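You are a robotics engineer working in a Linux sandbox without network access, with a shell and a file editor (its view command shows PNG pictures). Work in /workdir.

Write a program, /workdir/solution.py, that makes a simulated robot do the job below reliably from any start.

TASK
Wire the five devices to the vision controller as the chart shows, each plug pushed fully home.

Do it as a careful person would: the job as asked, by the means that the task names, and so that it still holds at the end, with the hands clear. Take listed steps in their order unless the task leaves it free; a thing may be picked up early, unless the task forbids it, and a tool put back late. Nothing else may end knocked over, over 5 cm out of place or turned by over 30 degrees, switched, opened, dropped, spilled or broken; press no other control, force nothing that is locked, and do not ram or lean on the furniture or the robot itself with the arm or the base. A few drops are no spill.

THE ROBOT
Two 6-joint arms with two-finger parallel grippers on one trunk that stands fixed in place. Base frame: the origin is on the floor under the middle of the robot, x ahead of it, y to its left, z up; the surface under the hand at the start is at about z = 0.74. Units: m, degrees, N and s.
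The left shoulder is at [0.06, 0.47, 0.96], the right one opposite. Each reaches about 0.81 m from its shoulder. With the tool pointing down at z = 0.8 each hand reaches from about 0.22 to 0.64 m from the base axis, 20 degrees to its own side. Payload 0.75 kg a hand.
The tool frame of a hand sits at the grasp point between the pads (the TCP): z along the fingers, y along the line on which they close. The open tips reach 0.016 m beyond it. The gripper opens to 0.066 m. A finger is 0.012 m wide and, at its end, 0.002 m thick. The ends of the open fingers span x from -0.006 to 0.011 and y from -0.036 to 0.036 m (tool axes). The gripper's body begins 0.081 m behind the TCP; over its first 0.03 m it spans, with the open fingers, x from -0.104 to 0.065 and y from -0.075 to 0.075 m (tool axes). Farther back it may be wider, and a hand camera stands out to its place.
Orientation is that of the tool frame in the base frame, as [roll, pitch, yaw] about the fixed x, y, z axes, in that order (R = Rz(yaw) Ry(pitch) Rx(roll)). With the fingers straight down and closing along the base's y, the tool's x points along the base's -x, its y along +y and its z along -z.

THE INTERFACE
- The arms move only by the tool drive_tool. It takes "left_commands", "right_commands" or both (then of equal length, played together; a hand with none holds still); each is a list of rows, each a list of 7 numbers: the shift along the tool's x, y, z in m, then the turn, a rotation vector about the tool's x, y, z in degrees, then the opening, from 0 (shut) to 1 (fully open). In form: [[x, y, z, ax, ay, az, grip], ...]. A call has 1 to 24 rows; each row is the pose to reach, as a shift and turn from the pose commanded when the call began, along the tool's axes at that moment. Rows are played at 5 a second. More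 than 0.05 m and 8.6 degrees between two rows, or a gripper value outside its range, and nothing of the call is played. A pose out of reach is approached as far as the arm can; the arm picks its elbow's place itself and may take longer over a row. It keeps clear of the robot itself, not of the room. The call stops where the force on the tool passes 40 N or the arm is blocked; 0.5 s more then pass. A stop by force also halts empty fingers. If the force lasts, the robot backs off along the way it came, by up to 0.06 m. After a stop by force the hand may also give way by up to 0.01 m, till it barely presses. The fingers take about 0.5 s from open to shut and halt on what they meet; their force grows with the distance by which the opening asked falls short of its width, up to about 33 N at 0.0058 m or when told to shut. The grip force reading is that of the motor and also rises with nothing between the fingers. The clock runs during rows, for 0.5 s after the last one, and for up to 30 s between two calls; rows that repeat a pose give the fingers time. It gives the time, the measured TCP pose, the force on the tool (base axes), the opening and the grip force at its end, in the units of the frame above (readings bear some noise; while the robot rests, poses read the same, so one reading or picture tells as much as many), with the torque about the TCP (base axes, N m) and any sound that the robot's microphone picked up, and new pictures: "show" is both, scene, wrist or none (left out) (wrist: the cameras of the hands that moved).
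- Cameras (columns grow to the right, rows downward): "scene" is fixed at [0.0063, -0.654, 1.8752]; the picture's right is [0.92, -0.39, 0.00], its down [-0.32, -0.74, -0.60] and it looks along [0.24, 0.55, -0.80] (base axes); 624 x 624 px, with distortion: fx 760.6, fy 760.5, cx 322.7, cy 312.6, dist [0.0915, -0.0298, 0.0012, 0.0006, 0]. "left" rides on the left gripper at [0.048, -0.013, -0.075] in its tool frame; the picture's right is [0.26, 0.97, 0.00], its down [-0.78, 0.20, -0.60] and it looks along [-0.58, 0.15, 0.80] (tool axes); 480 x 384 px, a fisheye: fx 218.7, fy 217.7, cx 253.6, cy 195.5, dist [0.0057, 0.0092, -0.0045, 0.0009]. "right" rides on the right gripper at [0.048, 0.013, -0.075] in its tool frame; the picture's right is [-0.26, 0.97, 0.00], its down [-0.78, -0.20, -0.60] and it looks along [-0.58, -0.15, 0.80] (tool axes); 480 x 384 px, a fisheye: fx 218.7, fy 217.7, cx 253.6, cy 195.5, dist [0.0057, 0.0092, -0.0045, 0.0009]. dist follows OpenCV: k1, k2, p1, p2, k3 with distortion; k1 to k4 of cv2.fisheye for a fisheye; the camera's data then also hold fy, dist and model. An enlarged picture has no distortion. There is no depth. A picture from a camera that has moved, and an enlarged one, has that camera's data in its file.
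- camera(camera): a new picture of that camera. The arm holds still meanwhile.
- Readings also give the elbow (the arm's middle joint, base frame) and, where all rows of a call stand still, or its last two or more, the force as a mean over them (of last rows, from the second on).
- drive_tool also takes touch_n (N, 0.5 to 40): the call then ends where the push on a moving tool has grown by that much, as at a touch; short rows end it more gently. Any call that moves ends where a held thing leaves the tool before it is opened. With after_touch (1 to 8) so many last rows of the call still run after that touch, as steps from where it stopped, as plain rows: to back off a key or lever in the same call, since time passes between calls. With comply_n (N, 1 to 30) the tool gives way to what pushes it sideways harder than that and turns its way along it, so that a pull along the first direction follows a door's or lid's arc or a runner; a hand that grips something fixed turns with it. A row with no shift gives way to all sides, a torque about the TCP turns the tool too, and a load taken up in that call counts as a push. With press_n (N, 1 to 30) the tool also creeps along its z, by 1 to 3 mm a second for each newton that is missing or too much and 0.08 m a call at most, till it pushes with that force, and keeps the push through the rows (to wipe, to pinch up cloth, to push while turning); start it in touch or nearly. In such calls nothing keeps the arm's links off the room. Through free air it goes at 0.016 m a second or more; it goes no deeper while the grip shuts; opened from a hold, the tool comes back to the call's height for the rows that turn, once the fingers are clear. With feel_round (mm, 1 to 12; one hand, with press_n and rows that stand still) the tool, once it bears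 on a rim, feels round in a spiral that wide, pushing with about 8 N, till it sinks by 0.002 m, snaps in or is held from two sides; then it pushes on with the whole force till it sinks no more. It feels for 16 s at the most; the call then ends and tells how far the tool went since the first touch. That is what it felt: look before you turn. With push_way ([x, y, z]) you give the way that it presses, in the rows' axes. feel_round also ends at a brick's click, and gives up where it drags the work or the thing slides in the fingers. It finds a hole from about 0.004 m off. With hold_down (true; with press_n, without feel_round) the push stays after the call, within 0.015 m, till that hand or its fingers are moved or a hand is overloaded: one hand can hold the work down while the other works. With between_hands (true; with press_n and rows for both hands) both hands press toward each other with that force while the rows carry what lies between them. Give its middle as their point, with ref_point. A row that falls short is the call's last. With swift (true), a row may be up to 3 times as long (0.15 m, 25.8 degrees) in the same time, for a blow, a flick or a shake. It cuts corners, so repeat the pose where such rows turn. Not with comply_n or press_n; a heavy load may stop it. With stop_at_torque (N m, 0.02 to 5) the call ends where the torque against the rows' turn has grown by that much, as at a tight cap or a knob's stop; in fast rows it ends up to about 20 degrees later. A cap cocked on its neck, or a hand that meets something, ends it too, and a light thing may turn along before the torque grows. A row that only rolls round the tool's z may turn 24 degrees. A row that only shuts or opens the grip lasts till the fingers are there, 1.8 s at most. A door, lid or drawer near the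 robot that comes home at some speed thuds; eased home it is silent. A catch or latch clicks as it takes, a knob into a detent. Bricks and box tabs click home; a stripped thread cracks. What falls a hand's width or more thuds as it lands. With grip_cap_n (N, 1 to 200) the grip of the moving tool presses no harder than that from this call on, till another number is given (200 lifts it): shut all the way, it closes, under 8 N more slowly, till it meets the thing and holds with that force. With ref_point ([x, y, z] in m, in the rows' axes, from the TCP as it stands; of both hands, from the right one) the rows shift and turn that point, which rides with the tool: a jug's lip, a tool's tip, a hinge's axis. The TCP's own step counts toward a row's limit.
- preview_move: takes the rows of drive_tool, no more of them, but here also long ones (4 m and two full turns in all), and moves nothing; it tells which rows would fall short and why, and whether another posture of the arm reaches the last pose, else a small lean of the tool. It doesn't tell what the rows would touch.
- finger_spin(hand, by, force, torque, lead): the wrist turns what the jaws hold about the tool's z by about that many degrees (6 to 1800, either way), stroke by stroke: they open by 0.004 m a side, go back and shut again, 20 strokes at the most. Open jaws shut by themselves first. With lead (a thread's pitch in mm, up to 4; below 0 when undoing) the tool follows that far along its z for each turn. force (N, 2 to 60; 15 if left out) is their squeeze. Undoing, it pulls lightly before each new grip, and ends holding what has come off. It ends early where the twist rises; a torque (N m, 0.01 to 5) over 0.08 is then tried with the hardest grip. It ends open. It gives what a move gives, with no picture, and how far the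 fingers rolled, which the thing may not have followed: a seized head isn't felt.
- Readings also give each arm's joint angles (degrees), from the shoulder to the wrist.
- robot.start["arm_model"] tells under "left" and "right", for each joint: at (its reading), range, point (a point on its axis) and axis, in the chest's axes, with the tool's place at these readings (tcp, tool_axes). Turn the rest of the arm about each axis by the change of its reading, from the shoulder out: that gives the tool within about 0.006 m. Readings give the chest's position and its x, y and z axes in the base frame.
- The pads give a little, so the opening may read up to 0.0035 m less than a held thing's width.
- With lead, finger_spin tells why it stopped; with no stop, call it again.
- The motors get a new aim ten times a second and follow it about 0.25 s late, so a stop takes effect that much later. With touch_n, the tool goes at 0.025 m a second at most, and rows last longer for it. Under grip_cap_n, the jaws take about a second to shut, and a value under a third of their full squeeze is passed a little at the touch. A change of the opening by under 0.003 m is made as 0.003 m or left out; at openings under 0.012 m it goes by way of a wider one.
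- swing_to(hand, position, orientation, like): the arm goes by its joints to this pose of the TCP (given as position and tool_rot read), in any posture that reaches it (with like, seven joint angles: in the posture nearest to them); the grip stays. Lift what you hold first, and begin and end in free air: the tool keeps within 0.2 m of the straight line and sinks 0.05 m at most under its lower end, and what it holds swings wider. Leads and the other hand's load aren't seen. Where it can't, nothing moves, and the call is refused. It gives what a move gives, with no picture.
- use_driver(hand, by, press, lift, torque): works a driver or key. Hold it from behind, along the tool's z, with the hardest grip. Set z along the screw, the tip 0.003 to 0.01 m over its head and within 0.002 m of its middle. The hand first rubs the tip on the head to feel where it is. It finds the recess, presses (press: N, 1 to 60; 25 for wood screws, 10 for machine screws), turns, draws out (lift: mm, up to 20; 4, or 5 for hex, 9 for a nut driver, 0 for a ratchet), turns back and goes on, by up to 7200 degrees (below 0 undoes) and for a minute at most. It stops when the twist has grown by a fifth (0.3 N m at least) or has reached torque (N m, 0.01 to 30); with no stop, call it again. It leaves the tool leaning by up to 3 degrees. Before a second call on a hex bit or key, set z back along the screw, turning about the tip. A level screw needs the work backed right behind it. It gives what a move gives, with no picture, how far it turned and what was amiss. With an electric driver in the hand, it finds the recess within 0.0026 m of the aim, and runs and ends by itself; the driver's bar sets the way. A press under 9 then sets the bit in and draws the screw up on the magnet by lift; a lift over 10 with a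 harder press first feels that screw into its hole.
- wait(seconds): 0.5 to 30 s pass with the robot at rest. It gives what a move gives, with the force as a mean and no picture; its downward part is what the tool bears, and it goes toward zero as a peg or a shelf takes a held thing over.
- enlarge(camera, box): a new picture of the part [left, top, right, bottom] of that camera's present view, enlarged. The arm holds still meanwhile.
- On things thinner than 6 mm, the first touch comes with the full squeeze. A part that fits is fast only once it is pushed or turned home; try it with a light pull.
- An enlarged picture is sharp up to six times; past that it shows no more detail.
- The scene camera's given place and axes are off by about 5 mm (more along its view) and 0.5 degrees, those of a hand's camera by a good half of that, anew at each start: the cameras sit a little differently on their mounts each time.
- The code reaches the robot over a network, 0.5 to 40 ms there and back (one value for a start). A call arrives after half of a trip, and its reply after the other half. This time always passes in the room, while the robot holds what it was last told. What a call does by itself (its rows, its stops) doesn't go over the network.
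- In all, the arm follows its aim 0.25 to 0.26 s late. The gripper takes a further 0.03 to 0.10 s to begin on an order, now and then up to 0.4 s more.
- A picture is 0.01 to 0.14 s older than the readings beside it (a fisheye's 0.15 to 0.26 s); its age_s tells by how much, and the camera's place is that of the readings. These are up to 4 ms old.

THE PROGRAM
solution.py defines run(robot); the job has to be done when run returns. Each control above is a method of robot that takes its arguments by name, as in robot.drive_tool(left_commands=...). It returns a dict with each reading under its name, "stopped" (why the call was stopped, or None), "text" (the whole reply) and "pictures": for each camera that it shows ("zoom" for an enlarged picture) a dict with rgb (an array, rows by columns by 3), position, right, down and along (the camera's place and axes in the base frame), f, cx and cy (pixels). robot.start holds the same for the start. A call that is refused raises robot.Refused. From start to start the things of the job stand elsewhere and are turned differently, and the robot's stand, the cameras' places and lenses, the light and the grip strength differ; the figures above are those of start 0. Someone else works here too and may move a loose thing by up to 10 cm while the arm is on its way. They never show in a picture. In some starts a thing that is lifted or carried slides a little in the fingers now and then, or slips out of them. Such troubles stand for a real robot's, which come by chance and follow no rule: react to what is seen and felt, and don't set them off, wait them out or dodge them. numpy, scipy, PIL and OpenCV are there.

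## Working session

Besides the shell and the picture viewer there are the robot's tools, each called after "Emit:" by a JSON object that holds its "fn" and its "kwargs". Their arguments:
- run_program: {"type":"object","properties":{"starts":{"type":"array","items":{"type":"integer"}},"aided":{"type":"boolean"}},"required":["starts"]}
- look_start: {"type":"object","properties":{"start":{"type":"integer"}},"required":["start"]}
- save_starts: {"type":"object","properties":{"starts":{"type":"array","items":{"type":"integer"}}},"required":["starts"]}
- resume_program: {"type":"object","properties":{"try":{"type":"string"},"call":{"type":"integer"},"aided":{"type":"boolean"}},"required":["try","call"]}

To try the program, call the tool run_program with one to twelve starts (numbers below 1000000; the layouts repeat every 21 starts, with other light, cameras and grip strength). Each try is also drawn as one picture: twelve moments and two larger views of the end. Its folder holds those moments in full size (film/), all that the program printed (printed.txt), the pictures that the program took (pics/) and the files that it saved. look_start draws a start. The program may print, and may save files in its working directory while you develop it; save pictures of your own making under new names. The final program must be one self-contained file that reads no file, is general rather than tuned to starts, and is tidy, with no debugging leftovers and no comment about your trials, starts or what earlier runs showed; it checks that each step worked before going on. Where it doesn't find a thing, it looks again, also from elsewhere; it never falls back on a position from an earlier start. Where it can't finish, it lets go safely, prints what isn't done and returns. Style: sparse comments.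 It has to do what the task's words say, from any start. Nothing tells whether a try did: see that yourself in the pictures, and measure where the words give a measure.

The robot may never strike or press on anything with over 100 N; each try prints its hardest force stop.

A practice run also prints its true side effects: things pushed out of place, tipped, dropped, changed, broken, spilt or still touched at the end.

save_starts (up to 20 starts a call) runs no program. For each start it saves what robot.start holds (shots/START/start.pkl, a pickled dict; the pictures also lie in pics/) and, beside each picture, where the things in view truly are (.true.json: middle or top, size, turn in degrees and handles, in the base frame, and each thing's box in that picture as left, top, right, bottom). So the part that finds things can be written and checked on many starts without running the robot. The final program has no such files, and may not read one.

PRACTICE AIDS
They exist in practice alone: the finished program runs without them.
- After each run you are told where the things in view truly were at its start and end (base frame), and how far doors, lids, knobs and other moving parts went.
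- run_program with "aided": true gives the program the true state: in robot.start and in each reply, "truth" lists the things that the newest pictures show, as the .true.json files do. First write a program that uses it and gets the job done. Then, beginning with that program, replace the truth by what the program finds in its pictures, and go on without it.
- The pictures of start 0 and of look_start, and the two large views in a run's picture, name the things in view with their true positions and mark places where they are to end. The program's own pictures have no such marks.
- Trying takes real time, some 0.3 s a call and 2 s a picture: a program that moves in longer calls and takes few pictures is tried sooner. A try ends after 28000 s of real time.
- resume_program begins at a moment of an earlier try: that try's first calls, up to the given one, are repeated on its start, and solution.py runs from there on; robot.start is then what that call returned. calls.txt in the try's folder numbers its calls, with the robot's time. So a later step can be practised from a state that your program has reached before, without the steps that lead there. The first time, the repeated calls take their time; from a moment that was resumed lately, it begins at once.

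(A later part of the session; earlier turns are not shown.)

```bash
cd /workdir && cat src/70_plugging.py
```

```text
# ---------------------------------------------------------------- finding, picking and laying plugs

HOVER = 0.05
SPARE = 0.009
LIFT = 0.004
FRONT, REAR = 0.003, 0.023
ROLLED = 15 * DEG


def stature(shape, roll):
    return shape.height * abs(np.cos(roll)) + shape.width * abs(np.sin(roll))


def grasp(shape, pitch, lean=0.0, back=0.016, roll=0.0):
    """The tool's pose in the level frame of a plug or a cord that lies on the table."""
    T = shift(-back) @ tool_axes(pitch, 0, lean) @ frame(None, -PAD)
    lowest = place(T, np.concatenate(fingers(shape.width + SPARE)))[:, 2].min()
    return shift(z=max(0, 0.5 * MM - stature(shape, roll) / 2 - lowest)) @ T


def above(T, height):
    """The tool raised in the plane of its pads."""
    y = T[:3, 1]
    return frame(None, height * unit([0, 0, 1] - y[2] * y)) @ T


def strain(q):
    return 10.0 if ease(q) <= 0 else 2 * np.exp(-ease(q) / (8 * DEG))


def squared(held):
    """The pose that the closing pads give a plug: midway between them and square to them."""
    x, y = unit(held[:3, 0] * [1, 0, 1]), [0, 1, 0]
    return frame(np.c_[x, y, np.cross(x, y)], held[:3, 3] * [1, 0, 1])


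def roll_in_hand(kind, held, width):
    """The roll of a plug between the pads, from its pose before they closed and from their width."""
    roll = -wrap(2 * np.arctan2(held[1, 2], held[1, 1])) / 2
    if not kind.round and width < (kind.width + kind.height) / 2 - 1.2 * MM:
        return np.pi / 2
    if kind.round or np.cos(4 * roll) > -0.5 and -0.002 < width - kind.width < 0.001:
        return 0.0
    return np.copysign(max(abs(roll), 20 * DEG), roll)


def about(kind, R):
    return frame(None, kind.middle) @ R @ frame(None, -kind.middle)


def flat(P, kind):
    return level(P @ frame(None, kind.middle)) @ frame(None, -kind.middle)


def fit_plug(arm, pic, kind, P, prior, reaches=(16, 8, 5, 3, 3), covers=()):
    """A plug's pose from its outline, and the share of the outline that was seen."""
    T, _, share = fit_outline(pic, inv(arm.camera) @ P, prior, plug_outline(pic, kind, [*arm.finger_covers(pic), *covers]),
                              lambda v: likeness(v, kind.colour, arm.wood), reaches)
    return arm.camera @ T, share


def fit_lying(arm, pic, kind, P):
    """The same for a plug on the table, which its cord may have rolled or tilted."""
    def fit(roll, tilt, slack):
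        guess = shift(z=0.012 * np.sin(tilt) + np.sin(roll) ** 2 * (kind.width - kind.height) / 2) @ P
        Q, share = fit_plug(arm, pic, kind, guess @ about(kind, turn(1, tilt) @ turn(0, roll)),
                            spread(0.004, np.array([slack, slack, 8]) * DEG), (16, 10, 6, 4, 3, 3))
        return Q, share - 0.02 * (roll != 0) - 0.02 * (tilt != 0)

    fits = [fit(roll * DEG, 0, 7) for roll in ([0] if kind.round else [0, 90])]
    if max(share for _, share in fits) < 0.9:
        rolls = [0] if kind.round else [0, 30, -30, 60, -60, 90]
        fits += [fit(roll * DEG, tilt * DEG, 15) for roll in rolls for tilt in (0, 18)]
    Q, share = max(fits, key=lambda f: f[1])
    show_plug(arm, pic, kind, Q)  #D
    log('lying', [round(float(f[1]), 2) for f in fits[:2]], share, lie(Q))  #D
    return Q, share


class Handle:
    """A place to take a loose end by: its plug or boot, `back` behind the front and `lift` higher than usual, or its cord."""

    def __init__(self, end, at, shape, back=0.0, lift=0.0, along=0.0):
        self.end, self.at, self.shape, self.back, self.lift, self.along = end, at, shape, back, lift, along
        self.point, self.style, self.body = place(at, [-back, 0, 0]), (shape, lift), shape is end.kind
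        self.near = end if shape is CORD else end.close_up
        self.roll, self.rolled = self.near.roll * self.body, abs(end.close_up.roll) > ROLLED

    def tool(self, pitch, lean):
        return shift(z=self.lift) @ grasp(self.shape, pitch, lean, self.back, self.roll)

    def pose(self, pitch, lean):
        """The tool's pose in the room, where nothing lies lower than on the table."""
        return shift(z=max(0, TABLE + self.shape.height / 2 - self.at[2, 3])) @ self.at @ self.tool(pitch, lean)

    def leans(self):
        """The sideways leans at which both fingers still get down beside it."""
        depth = self.shape.height - self.lift - (0.0015 if self.shape.round else 0.0055)
        most = np.arcsin(depth / (self.shape.width + SPARE)) if self.body else (45 if self.shape is BOOT else 25) * DEG
        most += 10 * DEG * (self.body and self.rolled and not self.lift)
        return [a for a in np.arange(-40, 41, 10) * DEG if abs(a) <= most]

    def skew(self, lean):
        """The cost of a lean: the pads had best meet a pair of faces squarely."""
        return 3 * abs(lean) + 1.5 * abs(np.sin(2 * (lean - self.roll))) * self.body

    def hindrance(self):
        """The share of the place for the fingers that other leads take up."""
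        half, floor = self.shape.width / 2, max(TABLE, self.at[2, 3] - 0.008)
        span = -self.back - 0.008, -self.back + 0.008
        across = self.near.share(self.at, span, half - MM, floor + self.shape.height)
        if self.lift:
            return across
        strand = any(abs(i * CORD_STEP - self.along) > 0.03 and np.linalg.norm((F[:3, 3] - self.point)[:2]) < half + 0.011
                     for i, F in enumerate(self.near.cord))
        return max(across, 0.15 * strand, self.near.share(self.at, span, half + 0.007, floor + CORD_RADIUS))

    def overhang(self, z):
        """The same for cords that hang at this height, which only a view from high above can tell."""
        at = self.at if self.shape is CORD else self.end.plug
        return self.end.share(at, (-self.back - 0.008, -self.back + 0.008), self.shape.width / 2 + 0.007, z)

    def covered(self):
        """Whether something lies across the plug ahead of the fingers."""
        return self.shape is CORD or self.near.share(self.at, (-self.back, self.end.kind.tip), 0.004, TABLE + self.shape.height) > 0.06

    def tows(self):
        """Whether the plug trails over the table instead of coming up with the hand."""
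        return self.along > 0.06 or not self.end.seen

    def forward(self):
        """1 where the handle's x points to the plug, else -1."""
        return np.sign(self.at[:3, 0] @ self.end.cord[int(self.along / CORD_STEP)][:3, 0]) if self.shape is CORD else 1


class Bench(Cell):
    """The loose ends on the table."""

    def __init__(self, robot):
        super().__init__(robot)
        self.failed, self.phantoms, self.close_ups, self.steps = [], [], [], dict.fromkeys(KINDS, 0)

    def seats(self, kind):
        return [self.socket(y) for y, k in self.seated.items() if k is kind]

    def overlook(self, y, opening=0.0):
        for arm in self.arms.values():
            self.park(arm)
            if opening:
                arm.grip(opening, rows=2)
        return [View(arm, arm.look([0.33, y * SIDE[arm.hand], TABLE], (210, 180)), self.rig) for arm in self.arms.values()]

    def loose_ends(self, kind):
        """Looks over the table for the ends of this lead that aren't plugged in."""
        seats, views, found = self.seats(kind), [], []
        for y, opening in ((0.17, 0), (0.42, 0.066)):
            for view in self.overlook(y, opening):
                views.append(view)
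                found += [(score - 0.3 * abs(P[1, 3] - view.eye[1]), P, view) for score, P in view.plugs(kind, seats)
                          if score > 0.5 + 0.15 * sum(apart(P, Q, kind) < 0.012 for Q in self.phantoms)]
            found = distinct(found, kind)[:2 - len(seats)]
            if sum(f[0] > 0.6 for f in found) == 2 - len(seats):
                break
        ends = [End(kind, sorted(views, key=lambda v: v is not view), P) for _, P, view in found]
        for end, (P, close_up) in product(ends, self.close_ups):
            if close_up.kind is kind and apart(P, end.plug, kind) < 0.008:
                end.close_up = close_up
        if len(ends) + len(seats) < 2:
            ends += self.hidden_end(kind, views, [end.plug for end in ends] + seats)
        show_table(self, views, ends)  #D
        log('ends', kind.colour, *['%.2f' % f[0] for f in found], *[(e.seen, fmt(lie(e.plug)[[0, 1, 5]]), len(e.cord)) for e in ends])  #D
        return ends

    def cord_starts(self, kind, views, plugs):
        """Ways to begin following a cord, best first: behind a known plug, else where the cord shows best."""
        for P, back, aside in product(plugs, (0.006, 0.025), (0, 0.01, -0.01)):
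            boot = place(P, [-kind.length - back, aside, 0])
            order = sorted(views, key=lambda v: abs(v.eye[1] - boot[1]) + (v.read(v.open, boot[None, None]).item() < 0.9))
            yield order, order[0].ground(order[0].pixels(boot), CORD_Z), [heading(P) + np.pi]
        grid = table_grid((0.2, -0.6), (self.rig[0, 3] - 0.02, 0.6), 2 * MM, CORD_Z)
        seen = cv2.blur(look_up(views, [view.colours[kind.colour] for view in views], grid), (3, 3))
        yield views, grid[np.unravel_index(seen.argmax(), seen.shape)], np.arange(6) * 60 * DEG

    def hidden_end(self, kind, views, plugs):
        """Follows the cord to where it goes out of sight."""
        for order, start, angles in self.cord_starts(kind, views, plugs):
            cord = max((trace(order, kind.colour, start, angle, kind.reach, 0.05) for angle in angles), key=len)
            cord = [F @ turn(2, np.pi) for F in cord[::-1]]
            if len(cord) > 12 and all(np.linalg.norm((cord[0] - P)[:2, 3]) > 0.05 for P in self.seats(kind)):
                return [End(kind, order, cord[0], cord)]
        return []

    def handles(self, end):
        """The places by which this end can be taken, each with a cost."""
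        kind, handles = end.kind, []
        if end.seen:
            at = flat(end.close_up.plug, kind)
            handles += [(cost, Handle(end, at, kind, back, lift)) for cost, back, lift in (
                (0, 0.016, 0), (0.6, 0.021, 0), (1, 0.011, 0), (1, REAR, 0), (2, FRONT, 0),
                (1.5, 0.016, LIFT), (2, REAR, LIFT), (2, 0.009, LIFT))]
            handles.append((2.5, Handle(end, at, BOOT, kind.length + 0.009)))
        for i in range(3, min(len(end.cord), 70), 2):
            handles += [(3 + 0.12 * i + k / 3, Handle(end, end.cord[i] @ turn(2, k * np.pi), CORD, along=i * CORD_STEP)) for k in (0, 1)]
        costs = []
        for cost, handle in handles:
            hindrance = self.hindrance(handle)
            misses = [np.linalg.norm(handle.point - point) for style, point in self.failed if style == handle.style]
            handle.clear = hindrance < 0.06 + self.daring(kind)
            cost += 40 * hindrance + 2 * (not handle.clear) + sum(4 * (d < 0.007) + 1.0 * (d < 0.02) for d in misses)
            costs.append((cost, handle))
        return costs

    def hindrance(self, handle):
        """How much is in the fingers' way, counting cords that hang down from their sockets."""
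        x, y, _ = place(inv(self.rig), handle.point)
        hanging = 0.045 * ramp(x, -0.19, -0.06) * any(abs(y - seat) < 0.03 - 0.5 * x for seat in self.seated)
        return max([handle.hindrance()] + [handle.overhang(TABLE + z) for z in np.arange(0.012, hanging, 0.008)])

    def daring(self, kind):
        """The longer a lead has resisted, the more may be in the way."""
        return 0.015 * max(0, self.steps[kind.colour] - 5)

    def is_free(self, handle):
        log('hindrance', handle.back, handle.hindrance())  #D
        return handle.hindrance() < 0.08 + self.daring(handle.end.kind)

    def can_pick(self, arm, T, width):
        return all(self.reaches(arm, above(T, z), width + SPARE) for z in (0, HOVER))

    def easiest(self, handle, choices):
        """Of these choices (cost, arm, pitch, lean, ...), the cheapest with which the handle can be reached."""
        options = []
        for cost, arm, pitch, lean, *rest in choices:
            T = handle.pose(pitch, lean)
            q = arm.posture(T)
            if ease(q) > 0:
                options.append((cost + strain(q), T, arm, pitch, lean, *rest))
        options.sort(key=lambda o: o[0])
        return next(((o[0], *o[2:]) for o in options if self.can_pick(o[2], o[1], handle.shape.width)), None)

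    def hover(self, arm, T, width):
        return any(self.travel(arm, T, width + SPARE, step=0.048) for _ in range(2))

    def find_plug(self, arm, handle, pitch, lean):
        """The handle as it shows from just above, if the plug is still there and clear."""
        if not self.hover(arm, above(handle.pose(pitch, lean), HOVER), handle.shape.width):
            return None
        kind, P, view = handle.end.kind, handle.at, View(arm, arm.look(handle.point, 160), self.rig)
        middle = place(P, kind.middle)[:2]
        found = [Q for _, Q in view.plugs(kind, self.seats(kind), middle - 0.035, middle + 0.035)
                 if apart(P, Q, kind) < 0.025 and abs(wrap(heading(Q) - heading(P))) < 35 * DEG]
        P, share = fit_lying(arm, view.pic, kind, (found + [P])[0])
        if share < (0.35 if found else 0.6):
            log('gone')  #D
            self.phantoms.append(handle.end.plug)
            return None
        end = End(kind, [view], P)
        self.close_ups.append((handle.end.plug, end))
        if abs(end.roll) > ROLLED and handle.near is handle.end:
            log('ROLLED', end.roll / DEG)  #D
            return None
        for back in [handle.back] + [0.016, 0.021] * (FRONT < handle.back < REAR):
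            seen = Handle(end, flat(P, kind), handle.shape, back, handle.lift)
            if self.is_free(seen):
                return seen
        log('blocked')  #D
        show('blocked', view.pic, mask=end.images[0])  #D
        return None

    def spot_cord(self, arm, end, F, G, hover, low, high):
        """Where two views show the cord that seemed to be at F, between these heights over it on the first line of sight."""
        T, ray, views = above(F @ G, hover), end.line_of_sight(F[:3, 3]), []
        if not self.reaches(arm, T, CORD.width + SPARE, 0) or not self.hover(arm, T, CORD.width):
            return None, None
        asides = [T @ shift(0, y * SIDE[arm.hand]) for y in (-0.028, 0.028, -0.018, 0.018)]
        for aside in [A for A in asides if self.reaches(arm, A, CORD.width + SPARE)][:1] + [None]:
            views.append(View(arm, arm.look(F[:3, 3] + ray * (low + high) / 3, 160 + 80 * (hover > HOVER)), self.rig))
            if aside is not None:
                arm.move(aside)
        across = np.arange(-4, 4.1, 0.5) * MM
        profile = np.where(np.abs(across) < CORD_RADIUS, 1 / 9, -0.5 / 8)
        line = np.stack(np.meshgrid(np.arange(-10, 11, 5) * MM, across, 0.0, indexing='ij'), -1).reshape(-1, 3)
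        ys, zs = (v.reshape(-1, 1) for v in np.meshgrid(np.arange(-20, 20.1, 0.5) * MM, np.linspace(low, high, 47)))
        spots, best = ys * [0, 1, 0] + zs * (ray @ F[:3, :3]), (0.45, None)
        for yaw in np.arange(-40, 41, 5) * DEG:
            X = place(F, spots[:, None] + place(turn(2, yaw), line))
            score = sum(view.read(view.colours[end.kind.colour], X).reshape(len(spots), 5, -1).mean(1) @ profile for view in views) / 2
            score -= (10 * np.abs(ys) + 0.12 * np.abs(zs) / high).ravel() + 0.2 * abs(yaw)
            if score.max() > best[0]:
                best = score.max(), F @ frame(None, spots[score.argmax()]) @ turn(2, yaw)
        if best[1] is None: log('gone'); show('nocord', views[0].pic)  #D
        else: log('cord', best[0], lie(inv(F) @ best[1])); show('cord', views[0].pic, (views[0].back @ best[1], [CORD.body]))  #D
        return best[1], views[0]

    def find_cord(self, arm, handle, pitch, lean):
        """The handle as it shows from just above, if the cord is still there, on the table or over it, and clear."""
        end, G = handle.end, handle.tool(pitch, lean)
        F, view = self.spot_cord(arm, end, handle.at, G, HOVER, -0.006, 0.04)
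        if F is None:
            F, view = self.spot_cord(arm, end, handle.at, G, 3 * HOVER, 0.02, 0.12)
            if F is not None:
                F, view = self.spot_cord(arm, end, F, G, HOVER, -0.015, 0.015)
        if F is None:
            return None
        piece = [F @ shift(x) for x in np.arange(-3, 4) * CORD_STEP]
        seen = Handle(End(end.kind, [view], F @ shift(0.2), piece), F, CORD, along=0.015)
        if not self.is_free(seen): log('blocked')  #D
        return seen if self.is_free(seen) else None

    def pick(self, arm, handle, pitch, lean):
        """Takes hold of the handle; returns it as found, its frame in the tool and the plug's roll in that frame, or None."""
        shape, kind = handle.shape, handle.end.kind
        seen = (self.find_cord if shape is CORD else self.find_plug)(arm, handle, pitch, lean)
        if seen is None:
            return None
        F, G = seen.at, seen.tool(pitch, lean)
        if not self.reaches(arm, seen.pose(pitch, lean), shape.width + SPARE, -0.002):
            log('cannot reach')  #D
            return None
        arm.move(above(F @ G, 0.016), step=0.02)
        if shape is CORD:
            P, G = F, shift(z=-2 * MM) @ above(G, -np.clip(F[2, 3] - CORD_Z, 0, 0.006))
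        else:
            pic = arm.look(place(F, kind.middle), 120)
            P, share = fit_lying(arm, pic, kind, F)
            keep('close', arm, pic, kind, P)  #D
            if share < 0.35:
                log('gone')  #D
                return None
            F = flat(P, kind)
        arm.move(F @ G, step=0.008, learn=0)
        self.close_ups = []
        log('down', lie(arm.pose)[:3] - lie(F @ G)[:3], arm.force)  #D
        sink = SPARE / (2 if handle.body else 1) * abs(np.sin(lean))
        if (arm.pose - F @ G)[2, 3] < (0.005 if handle.body else 0.008) and arm.play([shift(z=-sink) @ arm.command] * 3, 0):
            log('grip', arm.width * 1000)  #D
            if not handle.body and 0.0013 < arm.width < shape.width + (0.009 if shape is BOOT else 0.002):
                return seen, inv(arm.pose) @ P, 0.0
            if handle.body and -0.0033 < arm.width - kind.height < (0.002 if kind.round else np.hypot(kind.width, kind.height) - MM - kind.height):
                log('inhand', roll_in_hand(kind, inv(arm.pose) @ P, arm.width) / DEG)  #D
                return seen, squared(inv(arm.pose) @ P), roll_in_hand(kind, inv(arm.pose) @ P, arm.width)
        show('badgrip', arm.look(handle.point, 120))  #D
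        self.let_go(arm, shape)
        return None

    def let_go(self, arm, shape):
        arm.grip(max(arm.width, shape.width) + SPARE, rows=2)
        arm.move(above(arm.pose, 0.03) @ shift(z=-0.015), step=0.015, hold=0, learn=0)

    def spots(self, z):
        return table_grid((0.27, -0.48), (self.rig[0, 3] - 0.09, 0.561), 0.015, z).reshape(-1, 3)

    def carried(self, handle):
        """Where a plug that comes up with the hand would stay put: (cost, its pose, the handle's)."""
        P, anchor = level(handle.end.plug), handle.end.behind(handle.along + 0.16)
        drawn, hold = P[:3, 3] - anchor, inv(P) @ handle.at
        for X in self.spots(P[2, 3]):
            way, far = X - anchor, np.linalg.norm(X - P[:3, 3])
            swing = wrap(np.arctan2(way[1], way[0]) - np.arctan2(drawn[1], drawn[0]))
            cost = 3 * far + 0.7 * abs(swing) + 15 * max(0, np.linalg.norm(drawn) - np.linalg.norm(way))
            for a in np.array([0, -20, 20] if far > 0.03 else []) * DEG:
                Z = frame(None, X) @ turn(2, heading(P) + swing + a)
                yield cost + 0.7 * abs(a), Z, Z @ hold

    def towed(self, handle):
        """The same for a plug that trails behind the hand."""
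        end, back = handle.end, turn(2, np.pi * (handle.forward() < 0))
        trailing = handle.along + (0.036 if end.seen else max(0.08, end.kind.reach - len(end.cord) * CORD_STEP))
        for X in self.spots(CORD_Z):
            way = end.plug[:3, 3] - X
            if np.linalg.norm(way) > handle.along + 0.08:
                F = frame(None, X) @ turn(2, np.arctan2(way[1], way[0]))
                Z = F @ shift(trailing)
                cost = 1 + 2 * np.linalg.norm(X - handle.point) + 12 * max(0, trailing + 0.04 - np.linalg.norm(way))
                yield cost + 15 * min(0.15, max(0, 0.26 - Z[0, 3])), Z, F @ back

    def resting_place(self, arm, handle, held, takers, other):
        """Where to lay a held end so that it lies free, on its side of the other end, for a hand that serves its socket."""
        end, kind = handle.end, handle.end.kind
        seats, side = [S[:3, 3] for S in self.seats(kind)], SIDE[takers[0][1].hand]
        tether = (kind.reach - 0.06 if end.seen else len(end.cord) * CORD_STEP - 0.02) - handle.along
        failed = np.array([point for _, point in self.failed] + [np.zeros(3)])
        places = []
        for cost, Z, F in self.towed(handle) if handle.tows() else self.carried(handle):
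            X = Z[:3, 3]
            cost += (5 if handle.tows() else 20) * max(0, 0.08 - side * X[1])
            cost += 15 * np.clip(0.3 - X[0], 0, 0.04) + 0.5 * min(4, np.sum(np.linalg.norm(failed - X, axis=1) < 0.06))
            if other and other.seen:
                cost += min(4, 60 * max(0, 0.03 - np.sign(end.offside(other, end.plug[:3, 3])) * end.offside(other, X)))
                cost += 10 * max(0, np.linalg.norm(X - other.plug[:3, 3]) - 0.28) + 10 * end.endangers(other, X)
            if all(np.linalg.norm(F[:3, 3] - S) < tether for S in seats):
                places.append((cost, Z, F @ inv(held)))
        best, footprint = (30, None), table_grid((-0.04, -0.02), (0.013, 0.0201), 0.002, 0)
        for cost, Z, T in sorted(places, key=lambda p: p[0]):
            if cost > best[0]:
                break
            cost += strain(arm.posture(T)) / 2
            if end.seen and cost < best[0]:
                cost += 30 * end.clutter(place(shift(z=CORD_Z - Z[2, 3]) @ Z, footprint), 0.03)
            for a in () if handle.tows() else (-15 * DEG, 15 * DEG):
                if cost < best[0]:
                    cost += min(strain(taker.posture(Z @ turn(2, a) @ grasp(kind, pitch))) for _, taker, pitch, _ in takers[:3]) / 3
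            if cost < best[0] and self.can_pick(arm, T, handle.shape.width):
                best = cost, T
        return best

    def hoisting(self, arm, handle):
        """Poses that draw a hanging end back onto the table: level at first, then up over the seated plug and down to one side."""
        kind, grip, poses = handle.end.kind, handle.point, []
        pivot = ([place(S, [-0.04, 0, 0]) for S in self.seats(kind)] + [np.array([self.rig[0, 3] - 0.04, grip[1], SOCKET_Z])])[0]
        radius, azimuth = np.linalg.norm((grip - pivot)[:2]) - 0.015, np.arctan2(*(grip - pivot)[1::-1])
        swing = wrap(np.pi + np.sign(DEVICES[kind.device]) * 60 * DEG - azimuth)
        for far, rise, share in ((0.75, 8, 0), (0.5, 15, 0), (0.3, 45, 0), (0.6, 72, 0), (1, 88, 0.5),
                                 (1, 65, 1), (1, 42, 1), (1, 20, 1), (1, -5, 1)):
            X = pivot + far * radius * (turn(2, azimuth + share * swing) @ turn(1, -rise * DEG))[:3, 0]
            bearing = turn(2, np.arctan2(*(X - shoulder(arm.hand))[1::-1]))
            upright = turn(2, heading(handle.at) + share * swing) @ grasp(CORD, 0, 0, 0)
            choices = [(frame(None, X) @ bearing @ turn(1, -tilt) @ inv(bearing) @ upright, tilt) for tilt in np.arange(0, 61, 10) * DEG]
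            choices = [(strain(arm.posture(T)) + tilt, T) for T, tilt in choices if self.reaches(arm, T, CORD.width + SPARE)]
            poses += [min(choices, key=lambda c: c[0])[1]] if choices else []
        return poses

    def lay(self, arm, shape, T):
        """Lays what the hand holds down with the tool at T; a cord is let go clear of the table."""
        T = shift(z=0.006 if shape in (CORD, BOOT) else 0) @ T
        for _ in range(2):
            if arm.width > 0.001 and self.travel(arm, shift(z=0.025) @ T, step=0.025):
                arm.move(shift(z=MM) @ T, step=0.008, learn=0)
                break
        log('lay', lie(T), arm.width * 1000)  #D
        self.let_go(arm, shape)
```

```bash
cd /workdir && cat src/65_table.py src/75_handover.py src/40_space.py; cat dev/replay.py dev/hook.py dev/brief.py build.py
```

```text
# ---------------------------------------------------------------- leads on the table

CORD_RADIUS, CORD_STEP = 2.3 * MM, 5 * MM
CORD_Z = TABLE + CORD_RADIUS
EDGE = 0.17


class View:
    """A hand camera's picture, placed in the room."""

    def __init__(self, arm, pic, rig):
        fix = arm.outlook if arm.parked else np.eye(4)
        self.pic, self.camera, self.rig = pic, fix @ arm.camera, rig
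        self.eye, self.back = self.camera[:3, 3], inv(self.camera)
        rows, columns = pic.gray.shape
        ground = self.ground(np.stack(np.meshgrid(np.arange(0, columns, 4), np.arange(0, rows, 4)), -1))
        self.low, self.high = ground.min((0, 1))[:2], ground.max((0, 1))[:2]
        table = (place(inv(rig), ground)[..., 0] < -0.006) & (ground[..., 0] > EDGE) & (np.abs(ground[..., 1]) < 0.64)
        table = cv2.resize(table.astype(np.float32), (columns, rows))
        self.open = np.ones((rows, columns), np.float32)
        self.paint(self.open, fix @ arm.pose, fingers(arm.width), 1)
        self.colours = {colour: likeness(pic.rgb, colour, arm.wood).astype(np.float32) for colour in KINDS}
        pale_blue = likeness(pic.rgb, 'pale blue', arm.wood).astype(np.float32) * table
        self.colours['blue'] = np.maximum(self.colours['blue'], pale_blue)
        fringes = cv2.dilate(np.maximum(self.colours['blue'], self.colours['green']), np.ones((7, 7), np.uint8))
        self.colours['white'] *= table * (1 - fringes)

    def pixels(self, X):
        return self.pic.project(place(self.back, X))

    def ground(self, uv, z=TABLE):
        rays = self.pic.rays(uv) @ self.camera[:3, :3].T
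        return self.eye + rays * ((z - self.eye[2]) / np.minimum(rays[..., 2:], -0.2))

    def read(self, image, X):
        uv = self.pixels(X).astype(np.float32)
        return cv2.remap(image, uv[..., 0], uv[..., 1], cv2.INTER_LINEAR)

    def paint(self, image, T, solids, margin):
        for solid in solids:
            if place(self.back @ T, solid)[:, 2].min() > 0.01:
                outline = np.int32(hull(self.pic, self.back @ T, solid)[1])
                cv2.fillConvexPoly(image, outline, 0)
                cv2.polylines(image, [outline], True, 0, 2 * margin + 1)

    def clutter(self, end):
        """How much each pixel looks like a lead, leaving out this plug and its own cord."""
        kind, colours = end.kind, dict(self.colours)
        own, white = colours[kind.colour].copy(), colours['white'].copy()
        per_mm = self.pic.f[0] * MM / np.linalg.norm(end.plug[:3, 3] - self.eye)
        margin = int(1 + 1.5 * per_mm)
        colours['white'], colours[kind.colour] = white, own
        self.paint(own, end.plug, [kind.body, kind.sleeve, kind.stub, kind.pin], margin)
        self.paint(white, end.plug, [kind.pin], margin)
        for F in end.cord:
            self.paint(own, F, [CORD.body], margin)
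        size = 1 + int(1.5 * per_mm)
        return cv2.morphologyEx(np.max(list(colours.values()), 0), cv2.MORPH_OPEN, np.ones((size, size), np.uint8))

    def plugs(self, kind, seats, low=(EDGE, -0.7), high=(0.62, 0.7)):
        """The plugs of this kind that lie on the table: (score, pose), best first."""
        low, high = np.maximum(low, self.low), np.minimum(high, self.high)
        if (high - low).min() < 0.02:
            return []
        z, found, image = TABLE + kind.height / 2, [], self.colours[kind.colour].copy()
        for S in seats:
            self.paint(image, S, [kind.body, kind.sleeve], 3)
        grid = table_grid(low, high, MM, z)
        colour = self.read(image, grid) * (place(inv(self.rig), grid)[..., 0] < 0.005)
        depth = cv2.distanceTransform((colour > 0.5).astype(np.uint8), cv2.DIST_L2, 5) * MM
        for _ in range(5):
            j, i = np.unravel_index(depth.argmax(), depth.shape)
            if depth[j, i] < 4.6 * MM:
                break
            cv2.circle(depth, (int(i), int(j)), 19, 0, -1)
            near = table_grid(grid[j, i] - 0.056, grid[j, i] + 0.0565, MM, z)
            lies = best_lie(self.read(image, near), near, kind, self.eye)
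            top = max(score for score, _ in lies)
            lies = [(score + self.tail(kind, P), P) for score, P in lies if score > top - 0.15]
            score, P = max(lies, key=lambda lie: lie[0])
            if score > 0.5:
                found.append((score, P))
        return distinct(found, kind)

    def tail(self, kind, P):
        """A small bonus for a cord that leaves the plug's rear."""
        fan = table_grid((-0.026, -0.008), (-0.011, 0.0085), 0.002, -0.002) - [kind.length, 0, 0]
        return 0.15 * (self.read(self.colours[kind.colour], place(P, fan)).max(0).mean() - 1)


def look_up(views, images, X, unseen=0.0):
    """Values at these points from the first of the views that shows each."""
    values = np.full(X.shape[:-1], unseen, np.float32)
    for view, image in list(zip(views, images))[::-1]:
        values = np.where(view.read(view.open, X) > 0.9, view.read(image, X), values)
    return values


def distinct(found, kind):
    found = sorted(found, key=lambda f: -f[0])
    return [f for i, f in enumerate(found) if all(apart(f[1], g[1], kind) > 0.014 for g in found[:i])]


def trace(views, colour, start, angle, length=0.9, beneath=0.0):
    """Frames along a cord from a point and a heading on, for so far beneath other leads; their x points back."""
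    turns, ahead = np.arange(-36, 37, 4) * DEG, np.arange(3, 38, 2) * MM
    own, others = [view.colours[colour] for view in views], [np.max(list(view.colours.values()), 0) for view in views]
    points, shown = [np.r_[start[:2], CORD_Z]], 1
    for _ in range(int(length / CORD_STEP)):
        ways = np.c_[np.cos(angle + turns), np.sin(angle + turns), 0 * turns]
        X = points[-1] + ways[:, None] * ahead[:, None]
        seen = look_up(views, own, X)
        score = np.maximum(seen[:, :10].mean(1), 0.6 * seen[:, 9:].mean(1) - 0.5 * turns ** 2)
        hidden = score.max() < 0.25 and (len(points) - shown) * CORD_STEP < beneath
        if hidden:
            score = 0.4 * look_up(views, others, X)[:, :10].mean(1) + score
        score = np.convolve(score, [0.25, 0.5, 0.25], 'same') - 0.25 * turns ** 2
        if score.max() < 0.22:
            break
        weights = np.maximum(score - score.max() + 0.08, 0) * (np.abs(turns - turns[score.argmax()]) < 17 * DEG)
        angle += weights @ turns / weights.sum()
        points.append(points[-1] + CORD_STEP * np.array([np.cos(angle), np.sin(angle), 0]))
        shown = shown if hidden else len(points)
    ways = [points[max(i - 2, 0)] - points[min(i + 2, shown - 1)] for i in range(shown)]
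    return [frame(None, p) @ turn(2, np.arctan2(w[1], w[0])) for p, w in zip(points[1:], ways[1:])]


class End:
    """A loose end of a lead: its plug, or where its cord goes out of sight, and the cord from there on."""

    def __init__(self, kind, views, plug, cord=None):
        self.kind, self.views, self.plug, self.seen = kind, views, plug, cord is None
        if self.seen:
            cord = trace(views, kind.colour, place(plug, [-kind.length - 0.004, 0, 0]), heading(plug) + np.pi, 0.3, 0.1)
        self.cord, self.hangs = cord, not self.seen and plug[0, 3] < EDGE + 0.05
        self.images = [view.clutter(self) for view in views]
        self.roll, self.close_up = 0.0 if kind.round else roll_of(plug), self

    def clutter(self, X, unseen=0.0):
        return look_up(self.views, self.images, X, unseen).mean()

    def share(self, F, span, half, z):
        """The clutter at height z in a strip along the x of the level frame F."""
        return self.clutter(place(F, table_grid((span[0], -half), (span[1], half + 1e-4), half / 8, z - F[2, 3])))

    def line_of_sight(self, X):
        """The way from X to the camera that saw it, per metre of height."""
        eye = max(self.views, key=lambda view: view.read(view.open, X[None, None]).item() > 0.9).eye
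        return (eye - X) / (eye - X)[2]

    def shows_at(self, S):
        """Whether the plug that seems to lie on the table may as well be in this socket."""
        view, middle = self.views[0], self.kind.middle
        X = view.ground(view.pixels(place(S, middle)), self.plug[2, 3])
        return self.seen and np.linalg.norm(X - place(self.plug, middle)) < 0.025

    def behind(self, length):
        """The point of the cord that far behind the plug."""
        last = self.cord[:int(length / CORD_STEP)][-1] if self.cord else self.plug
        return place(last, [min(0, len(self.cord) * CORD_STEP - length), 0, 0])

    def endangers(self, other, X):
        """From 0 to 1, how likely taking this plug to X is to push the other one over the table's edge."""
        if not (self.seen and other.seen and other.plug[0, 3] < self.plug[0, 3]):
            return 0.0
        pushes = ramp((X[1] - self.plug[1, 3]) * np.sign(other.plug[1, 0]), 0.0, 0.08)
        return ramp(other.plug[0, 3], 0.255, 0.23) * max(pushes, ramp(other.plug[0, 0], -0.4, -0.7))

    def offside(self, other, X):
        """How far the other end lies to the right of this one's cord, were its plug at X."""
        bend = (self.behind(0.22) + other.behind(0.22)) / 2
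        return np.cross(other.plug[:3, 3] - bend, unit(X - bend))[2]


# ---------------------------------------------------------------- passing a plug from hand to hand

class Handover(Bench):
    """A plug that its cord holds on its side can't be gripped by its sides on the table, but it can in the air."""

    def meeting_place(self, giver, held, taker, G, rolls):
        """At which of these rolls about the plug the taker best comes with the grasp G, and the plug's pose for that."""
        start, options = giver.pose @ held, []
        sides = [turn(0, a * DEG) for a in rolls if (held @ turn(0, a * DEG))[2, 2] > -0.2]
        for D, yaw, tilt, roll in product(sides, range(-180, 180, 30), (-30, 0, 30), range(-105, 106, 15)):
            R = turn(2, yaw * DEG) @ turn(1, tilt * DEG) @ turn(0, roll * DEG) @ inv(D)
            hands = (taker, D @ G), (giver, inv(held))
            if any((R @ T)[2, 2] > 0.15 or (R @ T)[1, 2] * SIDE[arm.hand] > -0.2 for arm, T in hands):
                continue
            for X in product((0.33, 0.39), (-0.06, 0, 0.06), (0.85, 0.89, 0.93)):
                P = frame(None, X) @ R
                cost = 3 * np.linalg.norm(X - start[:3, 3]) + (abs(yaw) + abs(tilt)) / 150 + (R @ D @ G)[2, 2]
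                options.append((cost + sum(strain(arm.posture(P @ T)) for arm, T in hands), D, P))
        for _, D, P in sorted(options, key=lambda o: o[0])[:300]:
            poses = [(arm, P @ T @ shift(z=-z)) for arm, T in ((taker, D @ G), (giver, inv(held))) for z in (0, 0.1)]
            if all(self.reaches(arm, T, 0.03, 0.025) for arm, T in poses):
                return D, P
        return None, None

    def offer(self, giver, held, taker, kind, G, rolls):
        """Holds the plug out to the taker; returns its pose in the fingers, in which it may tip over, and the side to come from."""
        for _ in range(3):
            width = giver.width
            D, P = self.meeting_place(giver, held, taker, G, rolls)
            if P is None or not self.travel(giver, P @ inv(held), step=0.025) or not giver.holds(kind):
                break
            log('meet', lie(P), lie(held)[3:], lie(D)[3], giver.width * 1000)  #D
            if abs(giver.width - width) < 0.0015:
                return held, D
            held = squared(held) @ turn(0, roll_in_hand(kind, squared(held), giver.width))
        return held, None

    def find_offered(self, taker, giver, kind, P, held, first):
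        """The pose of the plug in the giver's fingers as the taker's camera shows it, or None."""
        pic = taker.look(place(P, kind.middle), 160 if first else 120)

        def fit(guess, slack):
            covers = [hull(pic, inv(taker.camera) @ guess @ inv(held), finger)[1] for finger in fingers(giver.width)]
            return fit_plug(taker, pic, kind, guess, spread(0.004, np.array([slack, 5, 5]) * DEG), (20, 12, 8, 5, 3, 3), covers)

        def merit(found):
            return found[1] - 10 * np.linalg.norm((found[0] - P)[:3, 3])

        fits = [fit(P, 7)]
        if first and fits[0][1] < 0.8:
            fits += [fit(P @ shift(*d), 7) for d in product(np.arange(-2, 3) * 0.006, (-0.008, 0, 0.008), (-0.008, 0, 0.008))]
        Q, share = max(fits, key=merit)
        if share < 0.8:
            Q, share = max([(Q, share)] + [fit(Q @ turn(0, a * DEG), 15) for a in (-25, 25)], key=merit)
        show_plug(taker, pic, kind, Q)  #D
        log('offered', fits[0][1], share, inv(P) @ Q)  #D
        return Q if merit((Q, share)) > 0.3 else None

    def take_offered(self, taker, giver, kind, held, G, width):
        """Closes the taker's fingers on the plug; returns its pose in them, or None with them open."""
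        P = giver.pose @ held
        for height in (0.055, 0.025):
            taker.move(P @ G @ shift(z=-height), step=0.015)
            P = self.find_offered(taker, giver, kind, P, held, height > 0.03)
            if P is None:
                return None
        before = giver.pose
        taker.move(P @ G, step=0.006, learn=0)
        P = giver.pose @ inv(before) @ P
        log('down', inv(P @ G) @ taker.pose, taker.force)  #D
        if (inv(P @ G) @ taker.pose)[2, 3] < -0.004:
            return None
        held = inv(taker.pose) @ P
        taker.grip(0, rows=3)
        log('grip', taker.width * 1000, taker.force, giver.force)  #D
        if -0.003 < taker.width - width < 0.001:
            return held
        taker.grip(width + 2 * SPARE, rows=2)
        return None

    def hand_over(self, giver, held, taker, kind, pitch, backs, rolls):
        """The taker grips the plug at one of these places and rolls; returns the plug's level frame in its tool, or None."""
        grasps = [shift(-back) @ tool_axes(pitch) @ frame(None, -PAD) for back in backs]
        held, D = self.offer(giver, held, taker, kind, grasps[0], rolls)
        if D is None:
            return None
        width = kind.width if abs(D[1, 1]) > 0.5 else kind.height
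        clear = giver.pose @ held @ D @ grasps[0] @ shift(z=-0.1)
        self.carry(taker, clear, width + 1.5 * SPARE, 0.95, 0.048)
        for G in grasps:
            taken = self.take_offered(taker, giver, kind, held, D @ G, width)
            if taken is not None:
                giver.grip(giver.width + 0.006, rows=2)
                giver.move(giver.pose @ shift(z=-0.1), step=0.015, hold=0, learn=0)
                return squared(taken @ D)
        taker.move(clear, step=0.015, hold=0, learn=0)
        return None


# ---------------------------------------------------------------- the hand's shape and the room it has

def fingers(width):
    one = np.array([[7.7, 0, 16.2], [7.7, 2, 16.2], [-2.1, 0, 15.8], [-2.1, 2, 15.8], [17.7, 4.4, -30], [17.7, 19.7, -30],
                    [-18.2, 4.4, -30], [-18.2, 18, -30]]) * MM + [0, width / 2 + 0.1 * MM, 0]
    return [one, one * [1, -1, 1]]


PAD = np.array([0.003, 0, 0.012])


def box_skin(low, high, step=12):
    axes = [np.linspace(a, b, int((b - a) / step) + 2) for a, b in zip(low, high)]
    X = np.stack(np.meshgrid(*axes), -1).reshape(-1, 3)
    return X[((X == low) | (X == high)).sum(1) >= 2] * MM


HOUSING = np.concatenate([box_skin(*b) for b in (
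    ((-40, -75, -100), (27, 75, -75)), ((-122, -22, -137), (-68, 22, -93)), ((37, -25, -93), (60, 25, -70)),
    ((-45, -30, -135), (20, 30, -100)), ((-35, -35, -235), (35, 35, -135)))])
FINGER = np.concatenate([box_skin((-31, 4, -75), (26, 30, -46))] +
                        [fingers(0)[0][:4] * (1 - t) + fingers(0)[0][4:] * t for t in np.linspace(0, 1.3, 7)])
# boxes in the rig frame, mm
RIG_BOXES = np.array([
    ((0, -132, -45), (108, 132, 43)), ((0, -223, -45), (54, -167, 32)), ((0, -381, -45), (59, -279, 31)),
    ((47, -418, 24), (88, -242, 83)), ((59, -418, 83), (88, -242, 112)), ((66, -418, 112), (88, -242, 137)),
    ((0, 350, -45), (49, 400, 31)), ((8, 358, 31), (41, 392, 68)), ((0, 242, -45), (73, 318, 44)),
    ((0, 166, -45), (44, 210, 31)), ((12, 164, 31), (29, 212, 74)), ((-4, -440, -45), (117, 430, -37)),
    ((127, -342, -45), (391, 342, 293))]) * MM
PLATFORM = np.array([((-1, -1, 0.768), (0.175, 1, 0.833))])


def hand_points(width):
    one = FINGER + [0, width / 2, 0]
    return np.concatenate([HOUSING, one, one * [1, -1, 1]])


def box_distance(X, boxes):
    d = np.maximum(boxes[:, 0] - X[:, None], X[:, None] - boxes[:, 1])
    return (np.linalg.norm(np.maximum(d, 0), axis=-1) + np.minimum(d.max(-1), 0)).min()


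def ease(q):
    """How far a posture is from the joints' limits and from the stretched elbow and wrist, in radians."""
    if q is None:
        return -1.0
    low, high = np.array([-170, -95, 32, -160, 8, -170]) * DEG, np.array([170, 69, 172, 160, 124, 170]) * DEG
    return np.minimum(q - low, high - q).min()
# replay.py run ck : replans one step offline from the recorded pictures
from util import *
import sol
class Stop(Exception): pass
class Mock:
    Refused=Stop
    def __init__(s,run,n): s.run=run; s.n=n; s.c=calls(run)
    def __getattr__(s,name):
        def g(**kw):
            if name=='enlarge':
                while s.c[s.n+1][1]!='enlarge': s.n+=1
            elif s.c[s.n+1][1]!=name: return dict(stopped=None)
            s.n+=1; r=dict(s.c[s.n][3])
            if name=='enlarge':
                d=rundir(s.run); F=sorted(glob.glob(d+'/pics/*.png'),key=lambda f:int(os.path.basename(f).split('_')[0]))
                ns=[n for n,l in s.c.items() for _ in l[4]]; f=F[len(F)-len(ns):][ns.index(s.n)]
                j=json.load(open(f[:-3]+'json')); j['rgb']=cv2.imread(f)[...,::-1]; r['pictures']={'zoom':j}
            return r
        return g
def setup(run,ck):
    job=restore(None,rundir(run)+'/ck%04d.pkl'%ck); job.robot=Mock(run,ck)
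    for a in job.arms.values(): a.fix=np.eye(4)
    if not hasattr(job,'rolls'): job.rolls=0; job.failed=[]; job.steps=dict.fromkeys(KINDS,0)
    job.phantoms=getattr(job,'phantoms',[]); job.close_ups=getattr(job,'close_ups',[])
    return job
if __name__=='__main__':
    job=setup(sys.argv[1],int(sys.argv[2]))
    def stop(*a,**k): raise Stop
    job.pick=stop; t=time.time()
    try: job.step(KINDS[sys.argv[3]])
    except Stop: pass
    print('cpu',time.time()-t)


# ---- development hooks
import sys,os,pickle,time
sys.path.insert(0,'/workdir/dev')
from rec import Rec
np.set_printoptions(precision=2,suppress=True,linewidth=200)
U=np.repeat([1000,1/DEG],3)
REC=[None]
def ncall(): return REC[0].n if REC[0] else 0
def fmt(v):
    if isinstance(v,np.ndarray) and v.shape==(4,4): v=untwist(v)*U
    if isinstance(v,np.ndarray): return '['+' '.join('%.1f'%x for x in v.ravel())+']'
    return '%.3g'%v if isinstance(v,(float,np.floating)) else str(v)
def log(*a):
    if REC[0] is None: print(*map(fmt,a)); return
    with open('log.txt','a') as f: print('%d'%ncall(),*map(fmt,a),file=f)
def lie(P):
    return np.r_[P[:3,3]*1000,Rotation.from_matrix(P[:3,:3]).as_euler('xyz',degrees=True)]
def show_table(job,views,ends):
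    grid=table_grid((0.15,-0.5),(0.56,0.5),MM,CORD_Z); im=np.zeros(grid.shape,np.uint8)
    for v in views[::-1]:
        ok=(v.read(v.open,grid)>0.9)&((grid[...,1]*v.eye[1]>0)|(im.sum(-1)==0)); im[ok]=v.read(v.pic.rgb,grid)[ok]
    px=lambda X:np.int32((np.asarray(X)[...,:2]-[0.15,-0.5])*1000)
    for e in ends:
        for F in e.cord[::2]: cv2.circle(im,tuple(map(int,px(F[:3,3]))),1,(0,0,0),-1)
        if e.seen: cv2.polylines(im,[cv2.convexHull(px(place(e.plug,S))) for S in (e.kind.body,e.kind.pin)],True,(255,0,255),1)
        else: cv2.circle(im,tuple(map(int,px(e.plug[:3,3]))),8,(255,0,255),1)
    im=np.ascontiguousarray(im.transpose(1,0,2)[::-1,::-1,::-1])
    cv2.imwrite('t%04d.jpg'%ncall() if REC[0] else '/workdir/view/t.jpg',im,[1,90])
def keep(tag,arm,pic,kind,P):
    if REC[0] is None: return
    with open('k%04d_%s_%s.pkl'%(ncall(),tag,kind.colour),'wb') as f: Pk(f).dump((pic,arm.camera,arm.wood,arm.finger_covers(pic),P))
def show(tag,pic,*items,mask=None):
    if REC[0] is None: return
    im=pic.rgb.copy()
    if mask is not None: im[(mask>0.5)&(np.indices(mask.shape).sum(0)%4==0)]=(255,0,255)
    for k,(T,solids) in enumerate(items):
        for S in solids:
            cv2.polylines(im,[np.int32(hull(pic,T,S)[1]*16)],True,[(255,0,255),(0,255,255),(255,255,0)][k%3],1,cv2.LINE_AA,4)
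    cv2.imwrite('d%04d_%s.jpg'%(ncall(),tag),im[::-1,::-1,::-1],[1,92])
def show_plug(arm,pic,kind,P):
    show(kind.colour,pic,(inv(arm.camera)@P,[kind.body,kind.sleeve,kind.pin]),(inv(arm.mount),fingers(arm.width)))
class Pk(pickle.Pickler):
    def persistent_id(s,o):
        if isinstance(o,Rec): return 'robot'
        if isinstance(o,Kind): return o.colour
        if o is CORD: return 'cord'
        if o is BOOT: return 'boot'
    def reducer_override(s,o):
        if type(o).__name__ in globals() and globals()[type(o).__name__] is type(o) and not isinstance(o,(Rec,Kind)) and hasattr(o,'__dict__') and type(o).__module__==__name__:
            d=o.__dict__
            if isinstance(o,Picture): d={**d,'gray':None}
            return mk,(type(o).__name__,),d
        return NotImplemented
import hookhelp
mk=hookhelp.mk; hookhelp.G=globals()
def checkpoint(obj,tag=''):
    if REC[0] is None: return
    with open('ck%04d.pkl'%ncall(),'wb') as f: Pk(f).dump(obj)
    log('CHECKPOINT',tag)
def restore(robot,path):
    class Up(pickle.Unpickler):
        def persistent_load(s,k): return robot if k=='robot' else CORD if k=='cord' else BOOT if k=='boot' else KINDS[k]
    hookhelp.made.clear(); o=Up(open(path,'rb')).load()
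    for p in hookhelp.made:
        if isinstance(p,Picture): p.gray=p.rgb.astype(np.float32).mean(2)
    if robot is not None: robot.n=int(path[-8:-4])
    return o
def record(robot):
    REC[0]=Rec(robot); return REC[0]
# brief.py run [from [to]] : one line per step
import sys,glob,re
for d in sorted(glob.glob(f'/workdir/runs/{sys.argv[1]}*')):
    a=int(sys.argv[2]) if len(sys.argv)>2 else 0; b=int(sys.argv[3]) if len(sys.argv)>3 else 1e9
    out=d.split('/')[-1]
    for l in open(d+'/log.txt'):
        p=l.split()
        if not p or not p[0].isdigit() or not a<=int(p[0])<=b: continue
        t=p[1]; l=re.sub(r'(-?\d{2,})\.\d+',r'\1',l.strip()).replace('.0 ',' ').replace('.0]',']').replace(' 0 0 ',' ')
        r=l.split(None,2)[2] if len(p)>2 else ''
        if t in('PLUG','PASS','MOVE','NO','END','SEATED'): out+='\n'+l
        elif t in('HEARD','STOP','grip','offered','ROLLED') or t=='inhand' and r!='0': out+=' |'+r[:8]
        elif t in('ROLLED','cannot','missed','REFUSED','blocked','lost','felt','gone','rolling','hoist','entered','in'): out+=' |'+t
        elif t=='gap' and (float(p[3])<0.7 or abs(float(p[4][1:]))>1.2): out+=' |gap %s %s'%(p[3],p[4][1:])
    print(out)
import glob,sys,re
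parts=sorted(glob.glob('/workdir/src/[0-9]*.py'))
s=''.join(open(p).read() for p in parts)
hook=open('/workdir/dev/hook.py').read()
open('/workdir/dev/sol.py','w').write(s+hook)
if len(sys.argv)>1:
    if sys.argv[1]=='final':
        s=''.join(l for l in s.splitlines(True) if not l.rstrip().endswith('#D'))
    else:
        s+=hook+open(sys.argv[1]).read()
    open('/workdir/solution.py','w').write(s)
```

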